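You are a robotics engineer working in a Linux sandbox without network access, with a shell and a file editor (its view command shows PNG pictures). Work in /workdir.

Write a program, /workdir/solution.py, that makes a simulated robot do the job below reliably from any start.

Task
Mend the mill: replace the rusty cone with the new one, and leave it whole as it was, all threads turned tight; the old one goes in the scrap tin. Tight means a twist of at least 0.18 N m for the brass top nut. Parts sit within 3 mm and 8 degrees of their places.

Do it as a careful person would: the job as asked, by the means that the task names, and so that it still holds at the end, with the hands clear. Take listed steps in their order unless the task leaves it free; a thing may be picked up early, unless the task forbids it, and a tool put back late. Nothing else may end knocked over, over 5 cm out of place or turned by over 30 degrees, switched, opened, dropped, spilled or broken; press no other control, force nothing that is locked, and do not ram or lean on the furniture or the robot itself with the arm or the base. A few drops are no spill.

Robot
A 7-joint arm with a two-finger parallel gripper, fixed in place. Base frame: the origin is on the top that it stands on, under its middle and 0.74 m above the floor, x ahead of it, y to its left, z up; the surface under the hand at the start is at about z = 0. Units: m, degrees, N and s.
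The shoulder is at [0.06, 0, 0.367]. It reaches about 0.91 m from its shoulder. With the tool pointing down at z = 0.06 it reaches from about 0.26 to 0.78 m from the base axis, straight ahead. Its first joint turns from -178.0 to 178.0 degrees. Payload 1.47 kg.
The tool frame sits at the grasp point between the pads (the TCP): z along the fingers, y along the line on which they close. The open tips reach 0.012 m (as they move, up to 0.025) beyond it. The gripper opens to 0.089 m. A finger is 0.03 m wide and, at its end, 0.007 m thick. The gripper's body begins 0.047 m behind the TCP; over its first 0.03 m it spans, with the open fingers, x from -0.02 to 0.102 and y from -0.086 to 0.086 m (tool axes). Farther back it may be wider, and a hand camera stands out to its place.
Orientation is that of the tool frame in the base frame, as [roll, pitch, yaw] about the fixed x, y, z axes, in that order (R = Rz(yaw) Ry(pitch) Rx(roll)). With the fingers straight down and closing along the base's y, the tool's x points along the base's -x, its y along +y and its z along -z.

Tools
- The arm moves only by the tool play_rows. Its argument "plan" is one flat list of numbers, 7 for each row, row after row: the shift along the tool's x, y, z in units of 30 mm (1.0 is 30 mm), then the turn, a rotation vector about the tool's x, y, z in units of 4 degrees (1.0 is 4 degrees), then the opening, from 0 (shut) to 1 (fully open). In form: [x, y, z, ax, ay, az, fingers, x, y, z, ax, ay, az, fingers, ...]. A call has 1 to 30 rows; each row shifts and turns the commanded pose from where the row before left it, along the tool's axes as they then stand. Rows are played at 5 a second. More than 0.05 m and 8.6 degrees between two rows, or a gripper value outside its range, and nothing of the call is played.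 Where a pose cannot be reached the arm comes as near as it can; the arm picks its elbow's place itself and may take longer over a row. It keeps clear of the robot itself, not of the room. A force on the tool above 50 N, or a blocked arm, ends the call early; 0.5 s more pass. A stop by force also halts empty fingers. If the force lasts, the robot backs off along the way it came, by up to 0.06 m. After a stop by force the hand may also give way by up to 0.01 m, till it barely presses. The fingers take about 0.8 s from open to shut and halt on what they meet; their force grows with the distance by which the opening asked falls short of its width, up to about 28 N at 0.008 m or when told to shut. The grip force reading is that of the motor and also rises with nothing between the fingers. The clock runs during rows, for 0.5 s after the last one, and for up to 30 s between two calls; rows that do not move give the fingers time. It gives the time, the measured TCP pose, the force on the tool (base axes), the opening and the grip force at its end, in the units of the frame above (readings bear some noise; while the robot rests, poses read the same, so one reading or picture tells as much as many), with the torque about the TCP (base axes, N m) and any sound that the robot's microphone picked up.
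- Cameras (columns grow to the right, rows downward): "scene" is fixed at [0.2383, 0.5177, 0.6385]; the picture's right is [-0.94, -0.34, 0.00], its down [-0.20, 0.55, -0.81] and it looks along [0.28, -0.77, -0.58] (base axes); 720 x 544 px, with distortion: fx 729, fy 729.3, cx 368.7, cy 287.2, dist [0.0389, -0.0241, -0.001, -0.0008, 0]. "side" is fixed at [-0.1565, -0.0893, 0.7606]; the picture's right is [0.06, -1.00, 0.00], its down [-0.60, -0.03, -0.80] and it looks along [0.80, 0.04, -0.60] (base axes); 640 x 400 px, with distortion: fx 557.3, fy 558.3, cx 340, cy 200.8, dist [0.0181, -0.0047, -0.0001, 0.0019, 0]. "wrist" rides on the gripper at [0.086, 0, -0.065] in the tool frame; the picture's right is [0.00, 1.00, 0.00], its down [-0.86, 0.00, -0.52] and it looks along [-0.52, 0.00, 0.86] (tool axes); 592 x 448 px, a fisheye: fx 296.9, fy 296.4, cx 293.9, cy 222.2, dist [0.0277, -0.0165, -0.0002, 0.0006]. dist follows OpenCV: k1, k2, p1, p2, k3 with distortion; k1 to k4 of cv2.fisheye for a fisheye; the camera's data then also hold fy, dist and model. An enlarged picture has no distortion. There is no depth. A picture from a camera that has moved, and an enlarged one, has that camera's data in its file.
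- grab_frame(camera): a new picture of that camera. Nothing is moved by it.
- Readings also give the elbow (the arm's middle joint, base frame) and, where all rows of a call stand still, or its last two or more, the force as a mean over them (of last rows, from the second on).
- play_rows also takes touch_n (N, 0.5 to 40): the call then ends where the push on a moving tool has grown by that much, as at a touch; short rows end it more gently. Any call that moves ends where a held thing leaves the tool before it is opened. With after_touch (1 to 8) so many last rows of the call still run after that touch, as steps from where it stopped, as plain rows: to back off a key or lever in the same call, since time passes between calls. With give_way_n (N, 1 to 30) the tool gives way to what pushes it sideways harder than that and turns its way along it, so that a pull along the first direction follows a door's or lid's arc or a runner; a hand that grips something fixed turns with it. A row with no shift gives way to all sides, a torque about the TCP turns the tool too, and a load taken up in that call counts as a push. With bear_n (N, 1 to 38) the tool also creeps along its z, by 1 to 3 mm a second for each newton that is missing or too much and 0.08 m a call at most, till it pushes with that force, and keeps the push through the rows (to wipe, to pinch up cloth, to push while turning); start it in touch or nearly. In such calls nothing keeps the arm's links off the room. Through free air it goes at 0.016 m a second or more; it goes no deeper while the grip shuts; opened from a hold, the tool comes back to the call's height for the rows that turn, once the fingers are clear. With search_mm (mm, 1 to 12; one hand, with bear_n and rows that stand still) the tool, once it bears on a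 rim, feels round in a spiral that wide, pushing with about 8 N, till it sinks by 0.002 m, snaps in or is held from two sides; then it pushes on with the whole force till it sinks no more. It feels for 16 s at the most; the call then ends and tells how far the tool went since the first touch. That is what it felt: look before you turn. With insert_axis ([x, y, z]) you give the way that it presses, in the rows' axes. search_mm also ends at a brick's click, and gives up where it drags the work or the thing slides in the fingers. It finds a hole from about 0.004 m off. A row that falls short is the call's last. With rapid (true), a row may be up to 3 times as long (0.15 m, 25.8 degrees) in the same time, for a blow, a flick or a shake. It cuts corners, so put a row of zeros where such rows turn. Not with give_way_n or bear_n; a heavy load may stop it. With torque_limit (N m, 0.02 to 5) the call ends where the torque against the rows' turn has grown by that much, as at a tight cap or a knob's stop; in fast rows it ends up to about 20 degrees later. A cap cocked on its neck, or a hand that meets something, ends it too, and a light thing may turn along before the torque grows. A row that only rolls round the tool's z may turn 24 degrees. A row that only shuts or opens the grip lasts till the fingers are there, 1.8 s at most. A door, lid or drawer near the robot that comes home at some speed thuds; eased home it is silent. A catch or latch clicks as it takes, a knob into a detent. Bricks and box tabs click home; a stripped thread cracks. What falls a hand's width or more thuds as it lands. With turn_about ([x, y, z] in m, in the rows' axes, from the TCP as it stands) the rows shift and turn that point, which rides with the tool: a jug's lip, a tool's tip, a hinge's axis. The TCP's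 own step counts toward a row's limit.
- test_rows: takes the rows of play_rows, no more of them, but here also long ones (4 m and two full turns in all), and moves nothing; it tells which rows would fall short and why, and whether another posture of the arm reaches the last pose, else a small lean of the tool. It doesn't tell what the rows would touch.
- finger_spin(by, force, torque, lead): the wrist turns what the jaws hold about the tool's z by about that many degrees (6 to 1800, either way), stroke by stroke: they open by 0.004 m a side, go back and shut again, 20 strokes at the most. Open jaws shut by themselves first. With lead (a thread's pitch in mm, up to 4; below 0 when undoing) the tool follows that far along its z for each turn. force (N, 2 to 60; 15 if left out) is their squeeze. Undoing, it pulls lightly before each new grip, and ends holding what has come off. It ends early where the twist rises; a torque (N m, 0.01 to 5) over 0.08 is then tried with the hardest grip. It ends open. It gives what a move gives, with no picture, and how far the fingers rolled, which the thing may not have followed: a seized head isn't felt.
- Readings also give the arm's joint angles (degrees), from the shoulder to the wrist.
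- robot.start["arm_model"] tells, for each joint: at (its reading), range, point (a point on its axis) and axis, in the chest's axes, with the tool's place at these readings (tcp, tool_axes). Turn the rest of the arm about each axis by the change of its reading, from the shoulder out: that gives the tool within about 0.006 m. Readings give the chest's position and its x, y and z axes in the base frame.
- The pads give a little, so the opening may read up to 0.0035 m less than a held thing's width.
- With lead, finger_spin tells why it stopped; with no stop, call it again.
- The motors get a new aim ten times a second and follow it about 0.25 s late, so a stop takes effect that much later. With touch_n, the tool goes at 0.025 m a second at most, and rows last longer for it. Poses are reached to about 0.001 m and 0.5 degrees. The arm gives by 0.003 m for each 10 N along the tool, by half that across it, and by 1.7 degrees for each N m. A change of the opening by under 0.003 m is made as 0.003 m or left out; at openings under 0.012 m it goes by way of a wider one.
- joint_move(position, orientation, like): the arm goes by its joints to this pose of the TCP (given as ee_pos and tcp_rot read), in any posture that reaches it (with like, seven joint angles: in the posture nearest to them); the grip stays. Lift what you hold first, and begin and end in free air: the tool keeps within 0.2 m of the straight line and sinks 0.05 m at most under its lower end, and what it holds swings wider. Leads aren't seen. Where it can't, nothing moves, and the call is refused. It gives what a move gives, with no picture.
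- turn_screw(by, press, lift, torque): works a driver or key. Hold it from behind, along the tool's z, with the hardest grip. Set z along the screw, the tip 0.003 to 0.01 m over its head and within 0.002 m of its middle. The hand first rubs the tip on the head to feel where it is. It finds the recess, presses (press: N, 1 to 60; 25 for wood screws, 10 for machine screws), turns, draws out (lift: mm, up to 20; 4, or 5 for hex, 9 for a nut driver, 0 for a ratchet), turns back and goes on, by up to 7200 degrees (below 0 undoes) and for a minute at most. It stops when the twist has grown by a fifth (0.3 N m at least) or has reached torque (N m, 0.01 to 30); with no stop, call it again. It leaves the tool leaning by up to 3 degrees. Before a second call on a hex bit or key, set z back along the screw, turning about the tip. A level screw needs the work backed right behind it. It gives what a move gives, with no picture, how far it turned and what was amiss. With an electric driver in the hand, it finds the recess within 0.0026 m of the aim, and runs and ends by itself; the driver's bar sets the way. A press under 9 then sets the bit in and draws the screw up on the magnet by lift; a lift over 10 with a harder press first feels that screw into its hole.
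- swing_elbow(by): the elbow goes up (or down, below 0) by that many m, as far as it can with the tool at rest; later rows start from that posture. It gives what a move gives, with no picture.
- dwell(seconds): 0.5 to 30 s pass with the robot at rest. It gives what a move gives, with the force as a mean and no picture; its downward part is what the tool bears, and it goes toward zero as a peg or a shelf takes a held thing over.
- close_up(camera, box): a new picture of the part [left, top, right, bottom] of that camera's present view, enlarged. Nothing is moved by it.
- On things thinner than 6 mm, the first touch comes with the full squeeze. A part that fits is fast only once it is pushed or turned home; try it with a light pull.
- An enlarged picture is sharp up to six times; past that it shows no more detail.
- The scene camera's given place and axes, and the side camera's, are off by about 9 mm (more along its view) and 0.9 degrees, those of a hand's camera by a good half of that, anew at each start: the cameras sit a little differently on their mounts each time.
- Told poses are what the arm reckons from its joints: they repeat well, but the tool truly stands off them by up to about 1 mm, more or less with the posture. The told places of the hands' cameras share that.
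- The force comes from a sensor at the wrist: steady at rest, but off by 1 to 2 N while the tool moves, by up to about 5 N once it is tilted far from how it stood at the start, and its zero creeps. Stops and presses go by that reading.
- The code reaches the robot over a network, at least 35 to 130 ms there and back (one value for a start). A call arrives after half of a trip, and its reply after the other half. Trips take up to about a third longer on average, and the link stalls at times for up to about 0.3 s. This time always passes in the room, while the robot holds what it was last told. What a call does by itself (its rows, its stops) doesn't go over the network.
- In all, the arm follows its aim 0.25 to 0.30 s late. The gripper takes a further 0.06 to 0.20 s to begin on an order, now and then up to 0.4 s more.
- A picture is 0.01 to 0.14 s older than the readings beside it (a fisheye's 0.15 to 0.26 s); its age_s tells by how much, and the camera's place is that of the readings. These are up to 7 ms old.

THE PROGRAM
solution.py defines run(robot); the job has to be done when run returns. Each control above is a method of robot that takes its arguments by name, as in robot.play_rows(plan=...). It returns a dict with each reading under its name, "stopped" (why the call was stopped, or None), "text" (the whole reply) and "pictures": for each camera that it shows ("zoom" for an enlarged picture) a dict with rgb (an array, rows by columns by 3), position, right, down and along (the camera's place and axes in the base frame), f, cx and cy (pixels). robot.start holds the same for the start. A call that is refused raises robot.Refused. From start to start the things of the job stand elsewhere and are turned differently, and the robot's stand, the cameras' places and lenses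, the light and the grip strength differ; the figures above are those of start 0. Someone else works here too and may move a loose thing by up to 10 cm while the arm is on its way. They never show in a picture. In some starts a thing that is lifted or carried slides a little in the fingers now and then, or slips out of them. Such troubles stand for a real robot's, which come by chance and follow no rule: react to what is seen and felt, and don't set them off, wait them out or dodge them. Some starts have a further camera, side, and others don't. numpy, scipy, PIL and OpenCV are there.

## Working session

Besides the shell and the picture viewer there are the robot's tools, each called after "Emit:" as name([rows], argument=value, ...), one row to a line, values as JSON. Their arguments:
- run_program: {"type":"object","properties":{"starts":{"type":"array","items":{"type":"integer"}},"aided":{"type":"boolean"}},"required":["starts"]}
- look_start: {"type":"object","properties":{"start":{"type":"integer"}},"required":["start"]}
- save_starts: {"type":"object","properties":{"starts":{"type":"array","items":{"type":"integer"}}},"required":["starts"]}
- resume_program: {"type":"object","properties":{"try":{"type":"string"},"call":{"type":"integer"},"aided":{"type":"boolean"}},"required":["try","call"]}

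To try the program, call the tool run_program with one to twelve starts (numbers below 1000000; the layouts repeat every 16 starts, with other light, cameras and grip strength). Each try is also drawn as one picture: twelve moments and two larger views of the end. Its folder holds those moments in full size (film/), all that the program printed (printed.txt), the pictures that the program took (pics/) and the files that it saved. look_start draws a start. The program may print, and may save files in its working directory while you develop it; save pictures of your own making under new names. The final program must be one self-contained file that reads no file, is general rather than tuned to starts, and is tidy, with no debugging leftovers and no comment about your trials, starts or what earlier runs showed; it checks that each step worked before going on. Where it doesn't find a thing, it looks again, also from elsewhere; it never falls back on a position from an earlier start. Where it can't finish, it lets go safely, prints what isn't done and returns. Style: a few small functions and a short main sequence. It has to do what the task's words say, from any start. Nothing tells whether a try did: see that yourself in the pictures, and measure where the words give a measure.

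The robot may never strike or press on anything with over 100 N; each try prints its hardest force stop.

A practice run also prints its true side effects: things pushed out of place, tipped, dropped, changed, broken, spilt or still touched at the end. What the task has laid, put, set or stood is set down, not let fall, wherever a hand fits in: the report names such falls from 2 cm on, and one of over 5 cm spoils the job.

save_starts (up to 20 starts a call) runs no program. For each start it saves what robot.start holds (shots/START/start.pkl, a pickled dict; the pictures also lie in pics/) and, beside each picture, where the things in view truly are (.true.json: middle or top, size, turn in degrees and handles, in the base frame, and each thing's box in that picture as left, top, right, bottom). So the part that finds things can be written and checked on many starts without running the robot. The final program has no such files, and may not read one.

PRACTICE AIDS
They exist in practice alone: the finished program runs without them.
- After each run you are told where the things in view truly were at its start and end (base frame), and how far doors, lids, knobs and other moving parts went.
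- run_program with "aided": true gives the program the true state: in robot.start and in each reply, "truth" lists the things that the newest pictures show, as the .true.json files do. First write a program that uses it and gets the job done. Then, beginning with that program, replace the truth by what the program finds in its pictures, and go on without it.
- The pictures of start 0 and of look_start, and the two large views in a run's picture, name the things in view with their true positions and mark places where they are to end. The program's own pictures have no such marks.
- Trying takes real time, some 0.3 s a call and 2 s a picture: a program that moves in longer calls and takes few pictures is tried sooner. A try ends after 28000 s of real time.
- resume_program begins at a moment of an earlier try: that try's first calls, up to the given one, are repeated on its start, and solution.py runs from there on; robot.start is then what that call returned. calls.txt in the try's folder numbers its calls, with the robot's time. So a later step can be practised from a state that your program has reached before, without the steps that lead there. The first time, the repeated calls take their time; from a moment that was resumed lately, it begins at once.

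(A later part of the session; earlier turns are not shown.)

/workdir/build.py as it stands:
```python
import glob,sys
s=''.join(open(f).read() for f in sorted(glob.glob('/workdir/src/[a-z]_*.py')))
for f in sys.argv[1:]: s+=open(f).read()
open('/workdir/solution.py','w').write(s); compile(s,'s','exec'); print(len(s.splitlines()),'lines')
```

View /workdir/tmp/a.png

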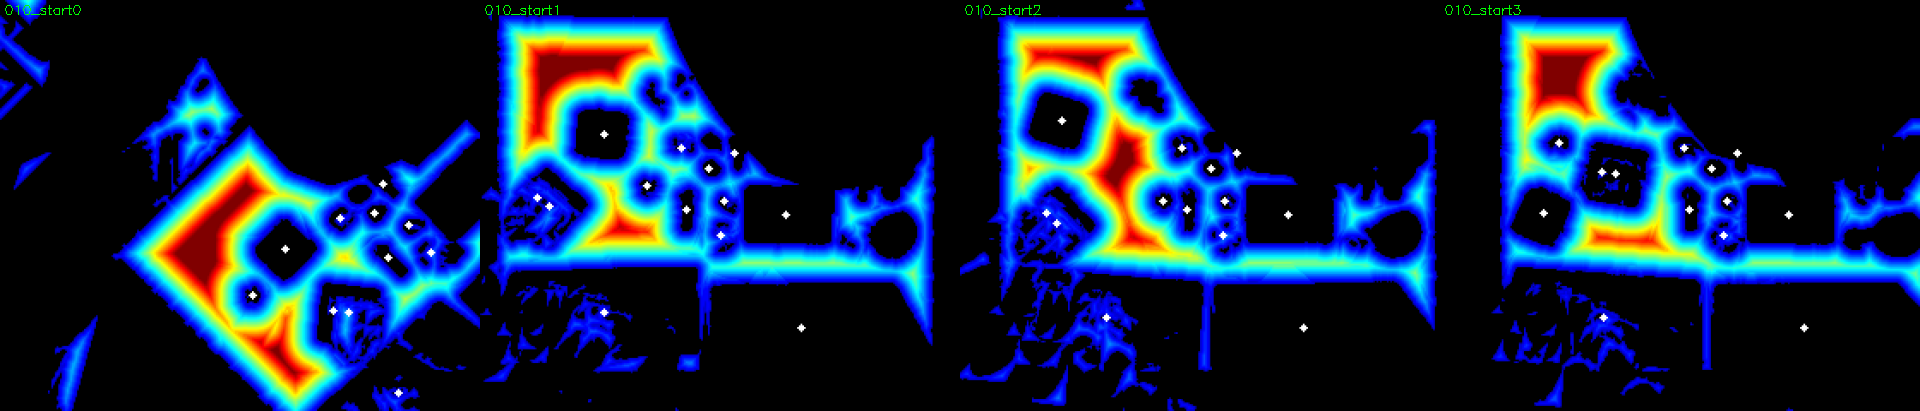

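Emit:
run_program(starts=[3,4], aided=true)

```text
start 3: the program ran to its end; ended at 331 s after 94 calls; force stops 0; side effects: none; picture: runs/012_start3/film.png
truly, at the start (base frame, m): pimento mill middle [0.227, -0.411, 0.081], turned -101.0 degrees; new cone middle [0.152, -0.544, 0.026], turned 88.0 degrees; mill crank middle [0.221, -0.444, 0.155], turned -101.0 degrees; brass top nut middle [0.227, -0.411, 0.161], turned -101.0 degrees; rusty cone middle [0.227, -0.411, 0.112], turned -101.0 degrees; scrap tin top [0.319, -0.578, 0.004], turned -114.0 degrees; wooden pusher middle [0.165, -0.252, 0.035], turned -90.0 degrees; grater crank middle [0.308, -0.24, 0.016], turned 0.0 degrees; thumb nut middle [0.212, -0.186, 0.012], turned -90.0 degrees; grater drum middle [0.37, -0.158, 0.046], turned -90.0 degrees; crank grip middle [0.29, -0.15, 0.023], turned -90.0 degrees; thumb nut middle [0.15, -0.186, 0.012], turned -90.0 degrees; pimento mill leaflet middle [0.56, -0.437, 0.133], turned -94.0 degrees; scrap tin middle [0.319, -0.578, 0.011], turned -114.0 degrees
truly, at the end (base frame, m): pimento mill middle [0.227, -0.411, 0.081], turned -101.0 degrees; new cone middle [0.152, -0.544, 0.026], turned 88.0 degrees; mill crank middle [-0.034, -0.388, 0.017], turned -165.0 degrees; brass top nut middle [0.043, -0.469, 0.011], turned 129.0 degrees; rusty cone middle [0.227, -0.411, 0.112], turned -97.0 degrees; scrap tin top [0.319, -0.578, 0.004], turned -114.0 degrees; wooden pusher middle [0.165, -0.252, 0.035], turned -90.0 degrees
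Trouble: the part slipped out of the fingers
Trouble: the fingers cannot get at the rusty cone
Trouble: the fingers cannot get at the rusty cone
Trouble: the fingers cannot get at the rusty cone

start 4: the program ran to its end; ended at 637 s after 176 calls; force stops 0; side effects: none; picture: runs/012_start4/film.png
truly, at the start (base frame, m): pimento mill middle [0.39, -0.564, 0.081], turned -89.0 degrees; new cone middle [0.211, -0.423, 0.026], turned -178.0 degrees; mill crank middle [0.39, -0.597, 0.155], turned -89.0 degrees; brass top nut middle [0.39, -0.564, 0.161], turned -89.0 degrees; rusty cone middle [0.39, -0.564, 0.112], turned -89.0 degrees; scrap tin top [0.331, -0.371, 0.004], turned 127.0 degrees; wooden pusher middle [0.215, -0.252, 0.035], turned -90.0 degrees; thumb nut middle [0.2, -0.186, 0.012], turned -90.0 degrees; thumb nut middle [0.262, -0.186, 0.012], turned -90.0 degrees; scrap tin middle [0.331, -0.371, 0.011], turned 127.0 degrees; lock pin middle [0.229, -0.125, 0.009], turned -90.0 degrees; grater crank middle [0.358, -0.24, 0.016], turned 0.0 degrees; crank grip middle [0.34, -0.15, 0.023], turned -90.0 degrees
truly, at the end (base frame, m): pimento mill middle [0.391, -0.563, 0.081], turned -89.0 degrees; new cone middle [0.391, -0.562, 0.112], turned -161.0 degrees; mill crank middle [0.392, -0.595, 0.155], turned -88.0 degrees; brass top nut middle [0.391, -0.563, 0.161], turned -96.0 degrees; rusty cone middle [0.331, -0.369, 0.03], turned 4.0 degrees; scrap tin top [0.331, -0.371, 0.004], turned 127.0 degrees; pimento mill leaflet middle [0.612, -0.441, 0.133], turned -94.0 degrees; scrap tin middle [0.331, -0.371, 0.011], turned 127.0 degrees; grater crank middle [0.358, -0.24, 0.016], turned 0.0 degrees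; wooden pusher middle [0.215, -0.252, 0.035], turned -90.0 degrees
Trouble: the crank is not down on its seat
```

```bash
cd /workdir
grep -v " pic " runs/012_start4/trace.txt | cut -c1-200 | sed 's/  */ /g'
```

```text
2 2s joint_ [ 214. -451. 379.7] y-5 l-0 F [ 0. -0.3 -0.1] w88.8 j [-68 0 -3 108 0 72 113] 
3 5s play_r [ 214.4 -451.8 360. ] y-5 l-0 F [-0.1 0. 0. ] w88.8 j [-68 0 -3 111 0 69 113] 
 recognised mill True like 0.55 tint [10. 66.] [ 403.3 -565.5 86.1] y87.9 t0.0 true [ 390. -564. 81.] y-89.0 t0
 recognised scrap tin True like 0.51 tint [0. 6.] [ 347. -365.7 11. ] y37.1 t0.0 true [ 331. -371. 11.] y127.0 t0
 recognised new cone True like 0.63 tint [13. 15.] [ 221.7 -418.8 26. ] y0.0 t0.0 true [ 211. -423. 26.] y-178.0 t0
8 10s play_r [ 403.2 -566.9 331.4] y5 l-0 F [-0.2 -0.2 -0.1] w88.8 j [-59 42 0 55 0 82 116] 
11 15s play_r [ 403.3 -567.3 250.6] y-265 l-0 F [0.1 0.1 0.1] w88.8 j [-68 44 15 67 -11 70 31] 
12 16s play_r [ 403.2 -566.9 241. ] y-265 l-0 F [ 0.1 -0.3 0. ] w88.8 j [-68 44 14 68 -11 69 31] 
15 20s play_r [ 403.2 -567. 271. ] y-175 l-0 F [-0.2 -0.1 0.1] w88.8 j [-77 46 30 65 -22 74 -54] 
 recognised mill True like 0.84 tint [21. 79.] [ 389.4 -562.8 86.1] y90.4 t0.0 true [ 390. -564. 81.] y-89.0 t0
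 recognised mill True like 0.67 tint [25. 77.] [ 389.4 -562.8 86.1] y90.4 t0.0 true [ 390. -564. 81.] y-89.0 t0
 recognised mill True like 0.80 tint [22. 78.] [ 389.4 -562.8 86.1] y90.4 t0.0 true [ 390. -564. 81.] y-89.0 t0
 see_on_shaft crank z138.24557826164894 [ 389.6 -595.9 155.1] y-89.5 t0.4 true [ 390. -597. 155.] y-89.0 t0
 calibrate [ 3.1 -2.8 5.6 0.3 16.2 0.6] crank -180.0
== put_aside top nut
19 28s play_r [ 389.5 -564.2 250.6] y-265 l0 F [-0.2 0.4 0. ] w88.8 j [-69 42 15 71 -10 68 31] 
 recognised mill True like 0.53 tint [3. 7.] [ 389.5 -562.6 80.5] y90.3 t0.0 true [ 390. -564. 81.] y-89.0 t0
 see_on_shaft top nut z151.0201540946689 [ 389.6 -562.7 161.6] y0.0 t0.0 true [ 390. -564. 161.] y-89.0 t0
22 32s play_r [ 389.9 -564.1 251. ] y-240 l0 F [ 0. 0. -0.2] w41.6 j [-72 42 18 71 -13 69 7] 
23 33s play_r [ 389.9 -564.2 238.9] y-240 l0 F [-0.1 0.3 -0.4] w41.6 j [-72 43 18 72 -13 67 8] 
24 34s play_r [ 389.7 -563.9 223.8] y-240 l0 F [ 0. -0.2 -0.1] w41.6 j [-72 43 18 74 -13 65 8] 
25 35s play_r [ 389.7 -563.8 223.6] y-240 l0 F [-0.3 -0.1 -0.3] w41.6 j [-72 43 18 74 -13 65 8] 
26 36s play_r [ 389. -563.4 222.9] y-240 l0 F [-0.3 0.2 -0.1] w41.6 j [-72 43 18 74 -13 65 8] 
27 37s play_r [ 390.1 -562.4 222.7] y-240 l0 F [-0.2 -0.1 0. ] w41.6 j [-72 43 18 74 -13 65 8] 
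28 40s play_r touch_n=6 [ 390.5 -562.2 177.8] y-240 l0 F [-0.4 -0.1 -0.1] w41.6 j [-71 46 17 76 -14 59 8] 
29 114s finger by=-900 force=30 lead=-1.25 [ 389.3 -564.4 181.2] y-61 l-0 F [ 0.3 0.3 -0.1] w39.9 j [ -76 48 24 75 -20 62 -169] -900.0 
30 115s play_r [ 389.5 -560.6 180. ] y-61 l0 F [0.3 0.2 0.2] w43.2 j [ -76 47 24 77 -20 60 -168] 
31 190s finger by=-900 force=30 lead=-1.25 [ 389. -563.8 184. ] y-71 l-0 F [ 0.2 0.1 -0.3] w39.3 j [ -71 46 16 76 -13 60 -162] -890.0 
32 191s play_r [ 390. -560.2 183.1] y-71 l-0 F [ 0.4 0.3 -0.3] w41.9 j [ -71 45 16 77 -13 60 -162] 
33 250s finger by=-900 force=30 lead=-1.25 [ 388.6 -563.5 190.5] y-71 l-0 F [ 0.1 0.1 -0.6] w25.7 j [ -70 45 15 76 -12 61 -163] -720.0 it has come off its thread and is still held
34 251s play_r touch_n=15 [ 388.7 -563.8 192.4] y-71 l-0 F [-0.3 0.3 -0.7] w25.7 j [ -70 45 15 76 -12 61 -163] 
35 253s play_r [ 388.5 -563.6 250.9] y-71 l-0 F [-0.2 -0.1 -0.7] w25.7 j [ -70 41 16 72 -11 68 -164] 
 see_held top nut [ 0.7 -0. 26.8] lean -1.7 [ 388.5 -563.3 234.7] y0.9 t1.7 true [ 389. -564. 234.] y-107.0 t1
== set_down
37 260s play_r [ 244.6 -564. 250.7] y80 l-0 F [-0.3 0.3 -0.3] w25.7 j [-52 30 -24 92 14 61 19] 
38 264s play_r [ 188.7 -563.5 250.9] y-1 l2 F [ 0.1 0.5 -0.8] w25.7 j [-45 30 -40 97 23 61 89] 
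39 266s play_r [ 188. -563.9 68. ] y-2 l2 F [ 0.1 0.5 -0.7] w25.7 j [-52 48 -28 100 35 41 82] 
40 268s play_r touch_n=3 [ 188.1 -563.9 27.3] y-2 l2 F [ 0.1 0.2 -0.5] w25.7 j [-54 53 -26 98 37 38 80] stopped in row 2: the force on the tool changed by as much as was asked; the commanded 
41 270s play_r [ 188.1 -563.9 27.3] y-2 l2 F [0. 0.1 0.1] w41.9 j [-54 53 -26 98 37 38 80] 
42 271s play_r [ 187.5 -564.4 73.2] y-2 l2 F [-0.1 0.3 -0.5] w41.9 j [-52 47 -29 100 35 42 82] 
43 272s play_r [ 188.2 -564.2 200.8] y-2 l0 F [-0.2 0.3 -0.3] w41.9 j [-46 34 -38 99 25 55 89] 
 recognised top nut True like 0.87 tint [22. 77.] [ 189.1 -563. 10.6] y74.0 t0.0 true [ 189. -565. 11.] y-38.0 t0
== put_aside crank
45 277s play_r [ 389.4 -563.4 250.7] y-265 l-0 F [-0.3 0.1 -0.1] w41.9 j [-48 42 -18 72 13 68 19] 
 recognised mill True like 0.60 tint [1. 6.] [ 389.7 -563.2 80.5] y90.3 t0.0 true [ 390. -564. 81.] y-89.0 t0
 see_on_shaft crank z142.86853172140303 [ 390.2 -597.3 155.1] y-90.0 t8.1 true [ 390. -598. 152.] y-89.0 t7
48 282s play_r [ 390. -564.1 250.4] y-270 l0 F [0. 0.3 0.2] w39.3 j [-48 42 -18 71 13 69 23] 
49 283s play_r [ 389.7 -563.9 229.3] y-270 l0 F [-0.2 -0.1 0.4] w39.3 j [-48 43 -18 73 14 66 23] 
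50 284s play_r [ 390.5 -564. 215.4] y-270 l0 F [ 0. 0.3 -0.3] w39.3 j [-48 44 -18 74 14 64 23] 
51 285s play_r [ 390.3 -562.8 214.1] y-270 l0 F [-0.2 0.2 0.2] w39.3 j [-48 44 -18 74 14 64 23] 
52 286s play_r [ 389.7 -564.3 214.2] y-270 l0 F [0. 0.3 0.2] w39.3 j [-48 44 -18 74 14 64 23] 
53 287s play_r [ 390.2 -563. 214.1] y-270 l0 F [-0.1 0.4 -0.1] w39.3 j [-48 44 -18 74 14 64 23] 
54 290s play_r touch_n=6 [ 389.8 -562.9 169.5] y-270 l0 F [-0.1 -0.2 -0.1] w39.3 j [-48 47 -17 77 15 59 22] 
55 291s play_r [ 389.5 -562.9 169.7] y90 l0 F [-1.6 0.6 0.3] w22.8 j [-48 47 -17 77 15 59 22] 
56 293s play_r touch_n=15 [ 390.5 -562.7 192.2] y90 l0 F [-0.4 0.2 -0.5] w22.8 j [-48 45 -18 76 14 61 23] 
57 295s play_r [ 390. -563.1 250.7] y90 l0 F [-0.1 0.3 -0.7] w22.8 j [-48 42 -18 71 13 69 24] 
 see_held crank [-0.3 0.1 30.1] lean 6.9 [ 390.6 -597.4 233.5] y-89.3 t7.0 true [ 391. -598. 233.] y-89.0 t7
== set_down
59 300s play_r [ 53.8 -479.4 250. ] y-189 l-7 F [-0.3 0.3 -0.9] w22.8 j [-73 7 -21 122 12 51 -92] 
60 302s play_r [ 55.2 -478.5 70.1] y-189 l-7 F [-0.1 0. -0.7] w22.8 j [ -80 30 -11 125 29 27 -106] 
61 305s play_r touch_n=3 [ 55.1 -478.7 30.2] y-189 l-7 F [0. 0.5 0. ] w22.8 j [ -82 36 -8 123 32 22 -109] stopped in row 2: the force on the tool changed by as much as was asked; the com
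62 306s play_r [ 55.1 -478.7 30.1] y-189 l-7 F [-0.1 -0.1 -0.1] w38.3 j [ -82 37 -8 123 32 22 -109] 
63 307s play_r [ 50.1 -477.7 75.2] y-189 l-7 F [-0.4 0.3 0.1] w38.3 j [ -80 29 -11 126 28 27 -106] 
64 309s play_r [ 57.8 -478.4 200. ] y-189 l0 F [-0.4 0.2 0.2] w38.3 j [-68 13 -23 125 7 43 -86] 
 recognised crank True like 0.92 tint [57. 11.] [ 92.5 -483.6 17. ] y-9.0 t0.0 true [ 92. -485. 17.] y-9.0 t0
== scrap rusty cone
66 313s play_r [ 389.8 -562.1 249.7] y-265 l-0 F [-0.3 0. 0.2] w38.3 j [-45 42 -22 72 15 68 18] 
 recognised mill True like 0.77 tint [33. 21.] [ 389.8 -563. 80.5] y90.4 t0.0 true [ 390. -564. 81.] y-89.0 t0
 see_on_shaft rusty cone z85.9692537563363 [ 389.8 -562.9 112. ] y-0.0 t0.0 true [ 390. -564. 112.] y-89.0 t0
69 317s play_r [ 389.5 -562.3 249.9] y-225 l-0 F [-0.2 0.3 -0.1] w34.3 j [-50 41 -15 72 10 68 -20] 
70 318s play_r [ 390. -562.2 198.1] y-225 l0 F [-0.4 0. -0.1] w34.3 j [-50 44 -14 76 11 61 -20] 
71 319s play_r [ 390. -561.9 182.5] y-225 l0 F [-0.7 0.3 0. ] w34.3 j [-50 45 -14 76 11 60 -21] 
72 320s play_r [ 389.8 -563.5 184. ] y-225 l0 F [-0.1 0.1 0.2] w34.3 j [-50 45 -14 76 11 60 -21] 
73 321s play_r [ 390.1 -561.9 182.5] y-225 l0 F [-0.1 0.1 -0.1] w34.3 j [-50 45 -14 77 11 60 -21] 
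74 322s play_r [ 389.8 -563.7 183. ] y-225 l0 F [ 0.6 0.3 -0.1] w34.3 j [-50 45 -14 76 11 60 -21] 
75 324s play_r touch_n=6 [ 389.7 -563.4 138.2] y-225 l0 F [-0.4 0. 0.1] w34.3 j [-50 49 -13 77 12 55 -21] 
76 326s play_r [ 389.5 -563.5 138.3] y-225 l0 F [-0.6 -0.4 0.1] w17.5 j [-50 49 -13 77 12 55 -21] 
77 330s play_r touch_n=15 [ 389.5 -563. 218. ] y-225 l0 F [-0.2 1. -1.4] w17.2 j [-50 43 -14 74 11 64 -20] 
78 332s play_r [ 389.9 -563.1 249.8] y-225 l0 F [-0.8 0.2 -1. ] w17.2 j [-50 41 -14 72 10 68 -20] 
 see_held rusty cone [-0.3 -0.1 50.9] lean 0.1 [ 389.7 -563. 224.9] y-0.3 t0.1 true [ 390. -563. 224.] y-84.0 t0
80 336s play_r [ 346.4 -364.8 249.9] y64 l0 F [-0.3 0.2 -1.2] w17.2 j [-26 5 -27 125 3 50 62] 
 recognised scrap tin True like 0.36 tint [ 5. 14.] [ 335.1 -373. 11. ] y41.0 t0.0 true [ 331. -371. 11.] y127.0 t0
82 337s play_r [ 334.8 -371.7 250. ] y62 l0 F [-0.2 0. -1.2] w17.2 j [-26 4 -28 126 3 50 62] 
 recognised scrap tin True like 0.48 tint [ 4. 14.] [ 329.3 -374. 11. ] y36.5 t0.0 true [ 331. -371. 11.] y127.0 t0
84 338s play_r [ 328.6 -373.2 249.8] y61 l-0 F [-0.3 0.2 -0.7] w17.2 j [-27 4 -28 126 2 50 62] 
 recognised scrap tin True like 0.60 tint [ 4. 13.] [ 328.7 -371.1 11. ] y36.9 t0.0 true [ 331. -371. 11.] y127.0 t0
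86 339s play_r [ 328.4 -370.6 249.9] y61 l-0 F [-0.2 0.3 -1.4] w17.2 j [-26 4 -28 127 2 50 63] 
 recognised scrap tin True like 0.68 tint [ 4. 13.] [ 330.4 -369.5 11. ] y36.9 t0.0 true [ 331. -371. 11.] y127.0 t0
== set_down
88 345s play_r [ 330.2 -368.9 249.5] y-139 l-0 F [ 0.1 0.6 -1. ] w17.2 j [-31 3 -23 127 2 50 -97] 
89 347s play_r [ 329.8 -368.5 95. ] y-139 l-0 F [ 0.1 0.3 -0.9] w17.2 j [ -36 24 -17 131 15 26 -107] 
90 349s play_r touch_n=3 [ 330.4 -368.8 55.8] y-138 l-0 F [-1.2 0. 0.8] w17.2 j [ -39 30 -13 130 18 21 -109] stopped in row 2: the force on the tool changed by as much as was asked; the 
91 350s play_r [ 329.7 -369.2 55.9] y-138 l-0 F [-0.4 -0.1 0.1] w32.7 j [ -39 30 -13 130 18 21 -109] 
92 352s play_r [ 329.8 -368.8 100.9] y-138 l-0 F [-0.3 0.2 -0.2] w32.7 j [ -36 23 -17 131 14 27 -106] 
93 353s play_r [ 330.3 -369.1 200.2] y-138 l0 F [-0.3 0.2 0.2] w32.7 j [-32 9 -21 129 4 42 -99] 
 recognised rusty cone True like 0.85 tint [46. 32.] [ 330.6 -367.8 30. ] y94.6 t0.0 true [ 331. -369. 30.] y4.0 t0
== put_on new cone
== fetch new cone
95 359s play_r [ 222.4 -418.8 250.6] y-270 l0 F [-0.4 0.1 -0.1] w32.7 j [-36 2 -32 128 1 50 20] 
 recognised new cone True like 0.65 tint [20. 26.] [ 211. -421.9 26. ] y0.0 t0.0 true [ 211. -423. 26.] y-178.0 t0
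97 360s play_r [ 211.4 -421.7 250.4] y75 l0 F [-0.1 0.3 -0.2] w32.7 j [-37 2 -33 128 1 50 34] 
 recognised new cone True like 0.66 tint [17. 21.] [ 211.2 -421.8 26. ] y-4.0 t0.0 true [ 211. -423. 26.] y-178.0 t0
99 362s play_r [ 210.9 -421.4 112.7] y71 l-0 F [-0.1 -0.6 0.3] w32.7 j [-42 22 -27 133 20 29 24] 
 recognised new cone True like 0.68 tint [27. 29.] [ 211.6 -421.8 26. ] y-8.0 t0.0 true [ 211. -423. 26.] y-178.0 t0
101 363s play_r [ 211.7 -422.1 97.8] y82 l-0 F [ 0. -0.1 -0.1] w32.7 j [-45 24 -24 133 20 27 13] 
102 366s play_r touch_n=6 [ 211.3 -421.7 52.9] y82 l-0 F [-0.4 0.2 -0.2] w32.7 j [-49 31 -18 131 26 21 9] 
103 367s play_r [ 211.3 -421.6 52.8] y82 l-0 F [-0.2 0.3 -0.4] w17.5 j [-49 31 -18 131 26 21 9] 
104 370s play_r [ 211.8 -421.5 250.6] y82 l-0 F [-0.6 0.2 -1.1] w17.5 j [-37 2 -33 129 1 50 27] 
 see_held new cone [ 0. -0.1 52.2] lean 0.1 [ 211.8 -421.6 224.4] y-7.8 t0.0 true [ 212. -423. 224.] y-177.0 t0
106 373s play_r [ 320.8 -568.9 249.6] y-266 l-0 F [-0.3 0.2 -1.1] w17.5 j [-46 37 -26 82 17 65 11] 
 recognised mill True like 0.87 tint [0. 3.] [ 389.6 -563.3 80.5] y90.4 t0.0 true [ 390. -564. 81.] y-89.0 t0
108 375s play_r [ 390.2 -563.3 249.7] y-265 l-0 F [-0.2 0.3 -0.9] w17.5 j [-44 43 -24 71 17 69 17] 
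109 376s play_r [ 390.3 -563.9 238.8] y-265 l-0 F [-0.2 0.2 -0.9] w17.5 j [-44 44 -24 72 17 68 17] 
 see_held new cone [ 0. -0.1 52.3] lean 0.1 [ 390.2 -564. 212.5] y5.1 t0.1 true [ 391. -565. 212.] y-165.0 t0
111 378s play_r [ 389.7 -562.9 218.2] y-265 l-0 F [-0.1 0.3 -1.1] w17.5 j [-44 44 -24 74 18 65 17] 
112 382s play_r touch_n=6 [ 389.6 -563.3 138.6] y-265 l-0 F [-0.5 0.7 0.3] w17.5 j [-45 51 -22 77 20 56 15] stopped in row 4: the force on the tool changed by as much as was asked; the comman
113 383s play_r [ 389.6 -563.3 138.6] y-265 l-0 F [-0.1 0.5 0. ] w32.7 j [-45 51 -22 77 20 56 15] 
114 385s play_r [ 389. -563.2 183.7] y-265 l-0 F [0. 0.3 0.1] w32.7 j [-44 47 -23 76 18 61 16] 
115 386s play_r [ 389.7 -563.4 250.2] y-265 l-0 F [-0.1 0.8 0. ] w32.7 j [-44 43 -24 71 17 69 17] 
 recognised mill True like 0.74 tint [2. 6.] [ 390. -563.4 80.5] y90.0 t0.0 true [ 390. -564. 81.] y-89.0 t0
 see_on_shaft new cone z87.86281127014136 [ 389.9 -564.4 113.9] y0.0 t0.0 true [ 390. -565. 112.] y-162.0 t0
== put_on crank
== fetch crank
118 390s play_r [ 59.8 -478.3 249.8] y-189 l-0 F [-0.2 0.2 0.3] w39.9 j [-64 8 -27 122 4 51 -84] 
 recognised crank True like 0.92 tint [56. 11.] [ 92.8 -483.9 17. ] y-9.0 t0.0 true [ 92. -485. 17.] y-9.0 t0
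120 392s play_r [ 60.6 -478.5 85.7] y-189 l-0 F [-0.3 0.1 0. ] w39.9 j [-70 29 -19 126 20 28 -95] 
 recognised crank True like 0.89 tint [65. 12.] [ 91.6 -483.9 17. ] y-8.9 t0.0 true [ 92. -485. 17.] y-9.0 t0
122 393s play_r [ 58.9 -478.5 71.9] y-189 l-0 F [-0.1 -0.1 0.2] w39.9 j [-71 31 -18 125 21 26 -96] 
123 396s play_r touch_n=6 [ 59.4 -478.7 26.8] y-189 l-0 F [ 0. 0.1 -0.1] w39.9 j [-74 38 -14 123 24 21 -98] 
124 397s play_r [ 59.3 -478.7 26.7] y-189 l-0 F [-0.1 0.2 0.2] w22.8 j [-74 38 -14 123 24 21 -98] 
125 401s play_r [ 59.1 -478.2 250.3] y-189 l-0 F [ 0. -0.1 -0.7] w22.8 j [-64 8 -27 122 4 51 -84] 
 see_held crank [-0.1 -0. 26.1] lean -0.6 [ 91.3 -483.4 241.5] y-9.0 t0.6 true [ 92. -484. 241.] y-9.0 t0
127 406s play_r [ 320.2 -563.1 249.4] y90 l-0 F [ 0.1 0.3 -0.4] w22.8 j [-45 36 -27 84 17 64 15] 
 recognised mill True like 0.57 tint [1. 4.] [ 389.8 -563.3 80.5] y90.5 t0.0 true [ 390. -564. 81.] y-89.0 t0
129 408s play_r [ 389.9 -563.6 249.7] y-270 l1 F [-0.4 0.4 -0.6] w22.8 j [-44 44 -25 70 18 70 21] 
130 409s play_r [ 390.3 -563.3 211.6] y-270 l1 F [-0.4 0.1 -0.7] w22.8 j [-44 46 -24 74 19 65 20] 
 see_held crank [-0. -0. 25.5] lean -1.6 [ 390.4 -595.6 203.7] y-89.8 t1.1 true [ 391. -596. 202.] y-90.0 t0
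132 411s play_r [ 390.3 -564.2 191.5] y-270 l1 F [-0.3 0.1 -0.7] w22.8 j [-44 48 -23 73 19 65 20] 
133 412s play_r [ 390.4 -564.1 191.6] y-270 l1 F [ 0.1 0. -0.4] w22.8 j [-44 48 -23 73 19 65 20] 
134 413s play_r [ 389. -563.4 191.2] y-270 l1 F [-0.1 0.2 -0.7] w22.8 j [-44 48 -23 73 19 65 20] 
135 414s play_r [ 390.2 -564. 191.9] y-270 l1 F [-0.3 0. -0.4] w22.8 j [-44 48 -23 72 19 65 20] 
136 416s play_r touch_n=6 [ 389.8 -564.4 164.7] y-270 l1 F [0.1 0. 0.8] w22.8 j [-45 50 -23 74 20 62 20] stopped in row 2: the force on the tool changed by as much as was asked; the commanded 
137 418s play_r [ 389.7 -564.4 164.6] y-270 l1 F [-0.3 -0.6 0.1] w38.3 j [-45 50 -23 74 20 62 20] 
138 419s play_r [ 390. -565.6 209.3] y-270 l1 F [-0.1 0.2 -0.1] w38.3 j [-45 47 -24 71 19 67 20] 
139 420s play_r [ 389.2 -563.3 250.5] y-266 l0 F [0.3 0.2 0. ] w38.3 j [-44 42 -24 72 17 69 17] 
 recognised mill True like 0.59 tint [1. 6.] [ 389.8 -563. 80.5] y90.2 t0.0 true [ 390. -564. 81.] y-89.0 t0
 see_on_shaft crank z142.2521644924435 [ 390.1 -597.1 154.4] y-89.6 t8.2 true [ 390. -598. 152.] y-89.0 t7
!! TROUBLE the crank is not down on its seat
== back_off
142 425s dwell seconds=2 [ 389.2 -563. 249.6] y-266 l0 F [-0.1 -0.1 -0.2] w38.3 j [-44 43 -24 72 17 69 17] 
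143 426s play_r [ 389.2 -563. 249.6] y-266 l0 F [ 0.1 0. -0.2] w38.3 j [-44 43 -24 72 17 69 17] 
== put_on new cone
== put_on crank
== put_on top nut
== fetch top nut
144 429s play_r [ 188.5 -562.8 250. ] y-226 l-0 F [-0.5 -0.1 0.1] w42.2 j [-58 26 -22 98 11 58 -39] 
 recognised top nut True like 0.94 tint [23. 75.] [ 189.5 -563.2 10.6] y78.0 t0.0 true [ 189. -565. 11.] y-38.0 t0
146 431s play_r [ 189.5 -563.8 85.9] y-222 l-0 F [ 0.1 0.3 -0.1] w42.2 j [-62 42 -16 101 18 39 -47] 
 recognised top nut True like 0.75 tint [27. 79.] [ 189.7 -563.2 10.6] y86.0 t0.0 true [ 189. -565. 11.] y-38.0 t0
148 432s play_r [ 189.8 -564.3 71.6] y-214 l-0 F [-0.4 0. 0. ] w42.2 j [-64 44 -14 100 17 38 -54] 
149 433s play_r [ 189.1 -563.3 71.4] y-214 l-0 F [-0.5 -0.3 -0.1] w42.2 j [-64 44 -14 101 17 38 -54] 
150 434s play_r [ 190.1 -562.9 72.2] y-214 l-0 F [-0.2 -0.1 0. ] w42.2 j [-64 44 -14 101 17 38 -54] 
151 435s play_r [ 190.1 -562.9 72.2] y-214 l-0 F [-0.2 0.3 -0.1] w42.2 j [-64 44 -14 101 17 38 -54] 
152 438s play_r touch_n=6 [ 190.2 -563.5 27.2] y-214 l-0 F [-0.6 0.2 0.3] w42.2 j [-65 50 -13 99 18 34 -54] 
153 439s play_r [ 190.1 -563.5 27.3] y-214 l-0 F [-0.5 0.4 0.2] w26.1 j [-65 50 -13 99 18 34 -55] 
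154 443s play_r [ 189.4 -562.3 249.4] y-214 l-0 F [ 0.1 0.3 -1. ] w26.1 j [-61 26 -19 97 10 59 -50] 
 see_held top nut [-0.4 0. 26.2] lean -1.2 [ 189. -561.9 233.8] y86.0 t1.3 true [ 189. -562. 233.] y-36.0 t0
156 446s play_r [ 319.6 -569. 249.6] y-265 l-0 F [ 0. 0.3 -0.7] w26.1 j [-48 36 -24 82 16 65 11] 
 recognised mill True like 0.66 tint [1. 3.] [ 389.9 -563.3 80.5] y90.3 t0.0 true [ 390. -564. 81.] y-89.0 t0
158 448s play_r [ 389.9 -564.3 249.6] y-265 l1 F [ 0.2 -0.1 -0.4] w26.1 j [-46 44 -22 69 17 71 17] 
159 450s play_r [ 389.4 -564.5 211.9] y-265 l1 F [ 0. 0.3 -0.5] w26.1 j [-46 46 -22 72 18 66 16] 
 see_held top nut [-0.3 0. 25.8] lean -1.9 [ 389.4 -563.5 196.7] y33.3 t0.7 true [ 390. -564. 195.] y-87.0 t1
161 451s play_r [ 389.3 -565.3 191.5] y-265 l2 F [ 0. -0.1 -0.5] w26.1 j [-46 48 -21 72 18 65 16] 
162 452s play_r [ 389.9 -563.8 192. ] y-265 l2 F [-0.1 -0.2 -0.5] w26.1 j [-46 47 -21 73 18 65 16] 
163 453s play_r [ 390.4 -564.9 192.1] y-265 l2 F [-0.3 0.3 -0.5] w26.1 j [-46 48 -21 72 18 65 16] 
164 454s play_r [ 390. -564.1 191.7] y-265 l2 F [ 0. -0.3 -0.6] w26.1 j [-46 47 -21 73 18 65 16] 
165 455s play_r touch_n=6 [ 390.1 -565. 185.5] y-265 l2 F [-0.4 0.2 1. ] w26.1 j [-46 48 -21 73 18 64 16] stopped in row 2: the force on the tool changed by as much as was asked; the command
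166 468s play_r bear_n=8 search_mm=3 [ 390.5 -564.9 185. ] y-266 l2 F [-1.1 3.2 1.5] w25.7 j [-46 49 -21 71 18 65 17] stopped in row 5: it sank and bears again, or is held from two sides
167 469s play_r touch_n=6 [ 390.5 -564.8 185. ] y-266 l2 F [0. 0.6 0.5] w25.7 j [-46 48 -21 72 18 65 17] stopped in row 2: the force on the tool changed by as much as was asked; the commanded 
== screw_down
168 531s finger by=900 force=30 lead=1.25 torque=0.27 [ 390.5 -563.1 181.8] y-267 l2 F [-0.1 0.3 -0.1] w39.3 j [-49 48 -17 72 14 65 20] 900.0 
169 594s finger by=900 force=30 lead=1.25 torque=0.27 [ 390.7 -564.2 180. ] y-267 l3 F [0. 0.3 0.3] w39.3 j [-49 50 -16 69 13 66 21] 900.0 
170 632s finger by=900 force=30 lead=1.25 torque=0.27 [ 390.9 -563.2 179.6] y-242 l3 F [ 0. -0.1 0. ] w39.3 j [-52 48 -12 70 10 65 -2] 378.0 the twist at the wrist rose to the torque asked for
171 633s play_r [ 390.9 -563.2 179.5] y-242 l3 F [ 0.2 -0.4 0.2] w41.9 j [-52 48 -12 70 10 65 -2] 
172 635s play_r [ 392.1 -565.2 224.1] y-242 l3 F [-0.5 -0.1 0.4] w41.9 j [-52 46 -12 66 9 71 -2] 
173 637s play_r [ 389.5 -563.6 249.9] y-265 l-0 F [ 0.2 -0.2 0.1] w41.9 j [-48 42 -17 72 12 68 20] 
 recognised mill True like 0.51 tint [2. 7.] [ 390.6 -561.6 80.5] y90.8 t0.0 true [ 391. -563. 81.] y-89.0 t0
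 see_on_shaft top nut z149.23284313775304 [ 390.5 -560.7 159.8] y-0.0 t0.0 true [ 391. -563. 161.] y-96.0 t0
 see_on_shaft crank z135.6474387680133 [ 392. -594.3 153.2] y-88.8 t1.1 true [ 392. -595. 155.] y-88.0 t0
cpu 23.341537863000003
```

```bash
cd /workdir; grep -v " pic " runs/012_start3/trace.txt | cut -c1-200 | sed 's/  */ /g' | tail -22;  grep finger runs/012_start3/trace.txt | head -3
```

```text
 recognised rusty cone False like 0.32 tint [10. 17.] [-126.6 -715.6 12.1] y166.0 t97.0 true [ 227. -411. 112.] y-97.0 t0
 recognised rusty cone False like 0.15 tint [ 9. 16.] [-154.4 -795.7 12.1] y165.0 t97.0 true [ 227. -411. 112.] y-97.0 t0
 recognised rusty cone True like 0.38 tint [39. 36.] [ 211.7 -427.4 12.1] y-81.6 t97.0 true [ 227. -411. 112.] y-97.0 t0
== put_aside top nut
== put_aside crank
== scrap rusty cone
!! TROUBLE the fingers cannot get at the rusty cone
== back_off
91 327s dwell seconds=2 [ 0.9 -500.6 359.6] y-30 l-0 F [ 0. 0.7 -0.4] w40.0 j [-58 7 -40 105 5 70 110] 
92 328s play_r [ 0.9 -500.6 359.6] y-30 l-0 F [ 0.1 0.5 -0.4] w40.0 j [-58 7 -40 105 5 70 110] 
== put_aside top nut
== put_aside crank
== scrap rusty cone
!! TROUBLE the fingers cannot get at the rusty cone
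== back_off
93 330s dwell seconds=2 [ 0.9 -500.6 359.6] y-30 l-0 F [ 0.1 0.6 -0.4] w40.0 j [-58 7 -40 105 5 70 110] 
94 331s play_r [ 0.9 -500.6 359.6] y-30 l-0 F [ 0.1 0.5 -0.4] w40.0 j [-58 7 -40 105 5 70 110] 
== put_aside top nut
== put_aside crank
== scrap rusty cone
!! TROUBLE the fingers cannot get at the rusty cone
cpu 17.946806364
29 104s finger by=-900 force=30 lead=-1.25 [ 226.7 -410.7  182.9] y-90 l-0 F [ 0.2  0.5 -0.1] w40.0 j [ -58    8  -10  133    3   39 -160] -870.0 
31 167s finger by=-900 force=30 lead=-1.25 [ 226.8 -410.6  186.4] y-101 l0 F [ 0.2  0.2 -0.1] w39.2 j [ -51    8  -17  134    3   39 -149] -710.0 
33 226s finger by=-900 force=30 lead=-1.25 [ 226.6 -411.1  193.2] y-101 l-0 F [ 0.2  0.7 -0.9] w25.7 j [ -49    8  -19  132    3   41 -150] -720.0 it has come off its thread and is still held
```

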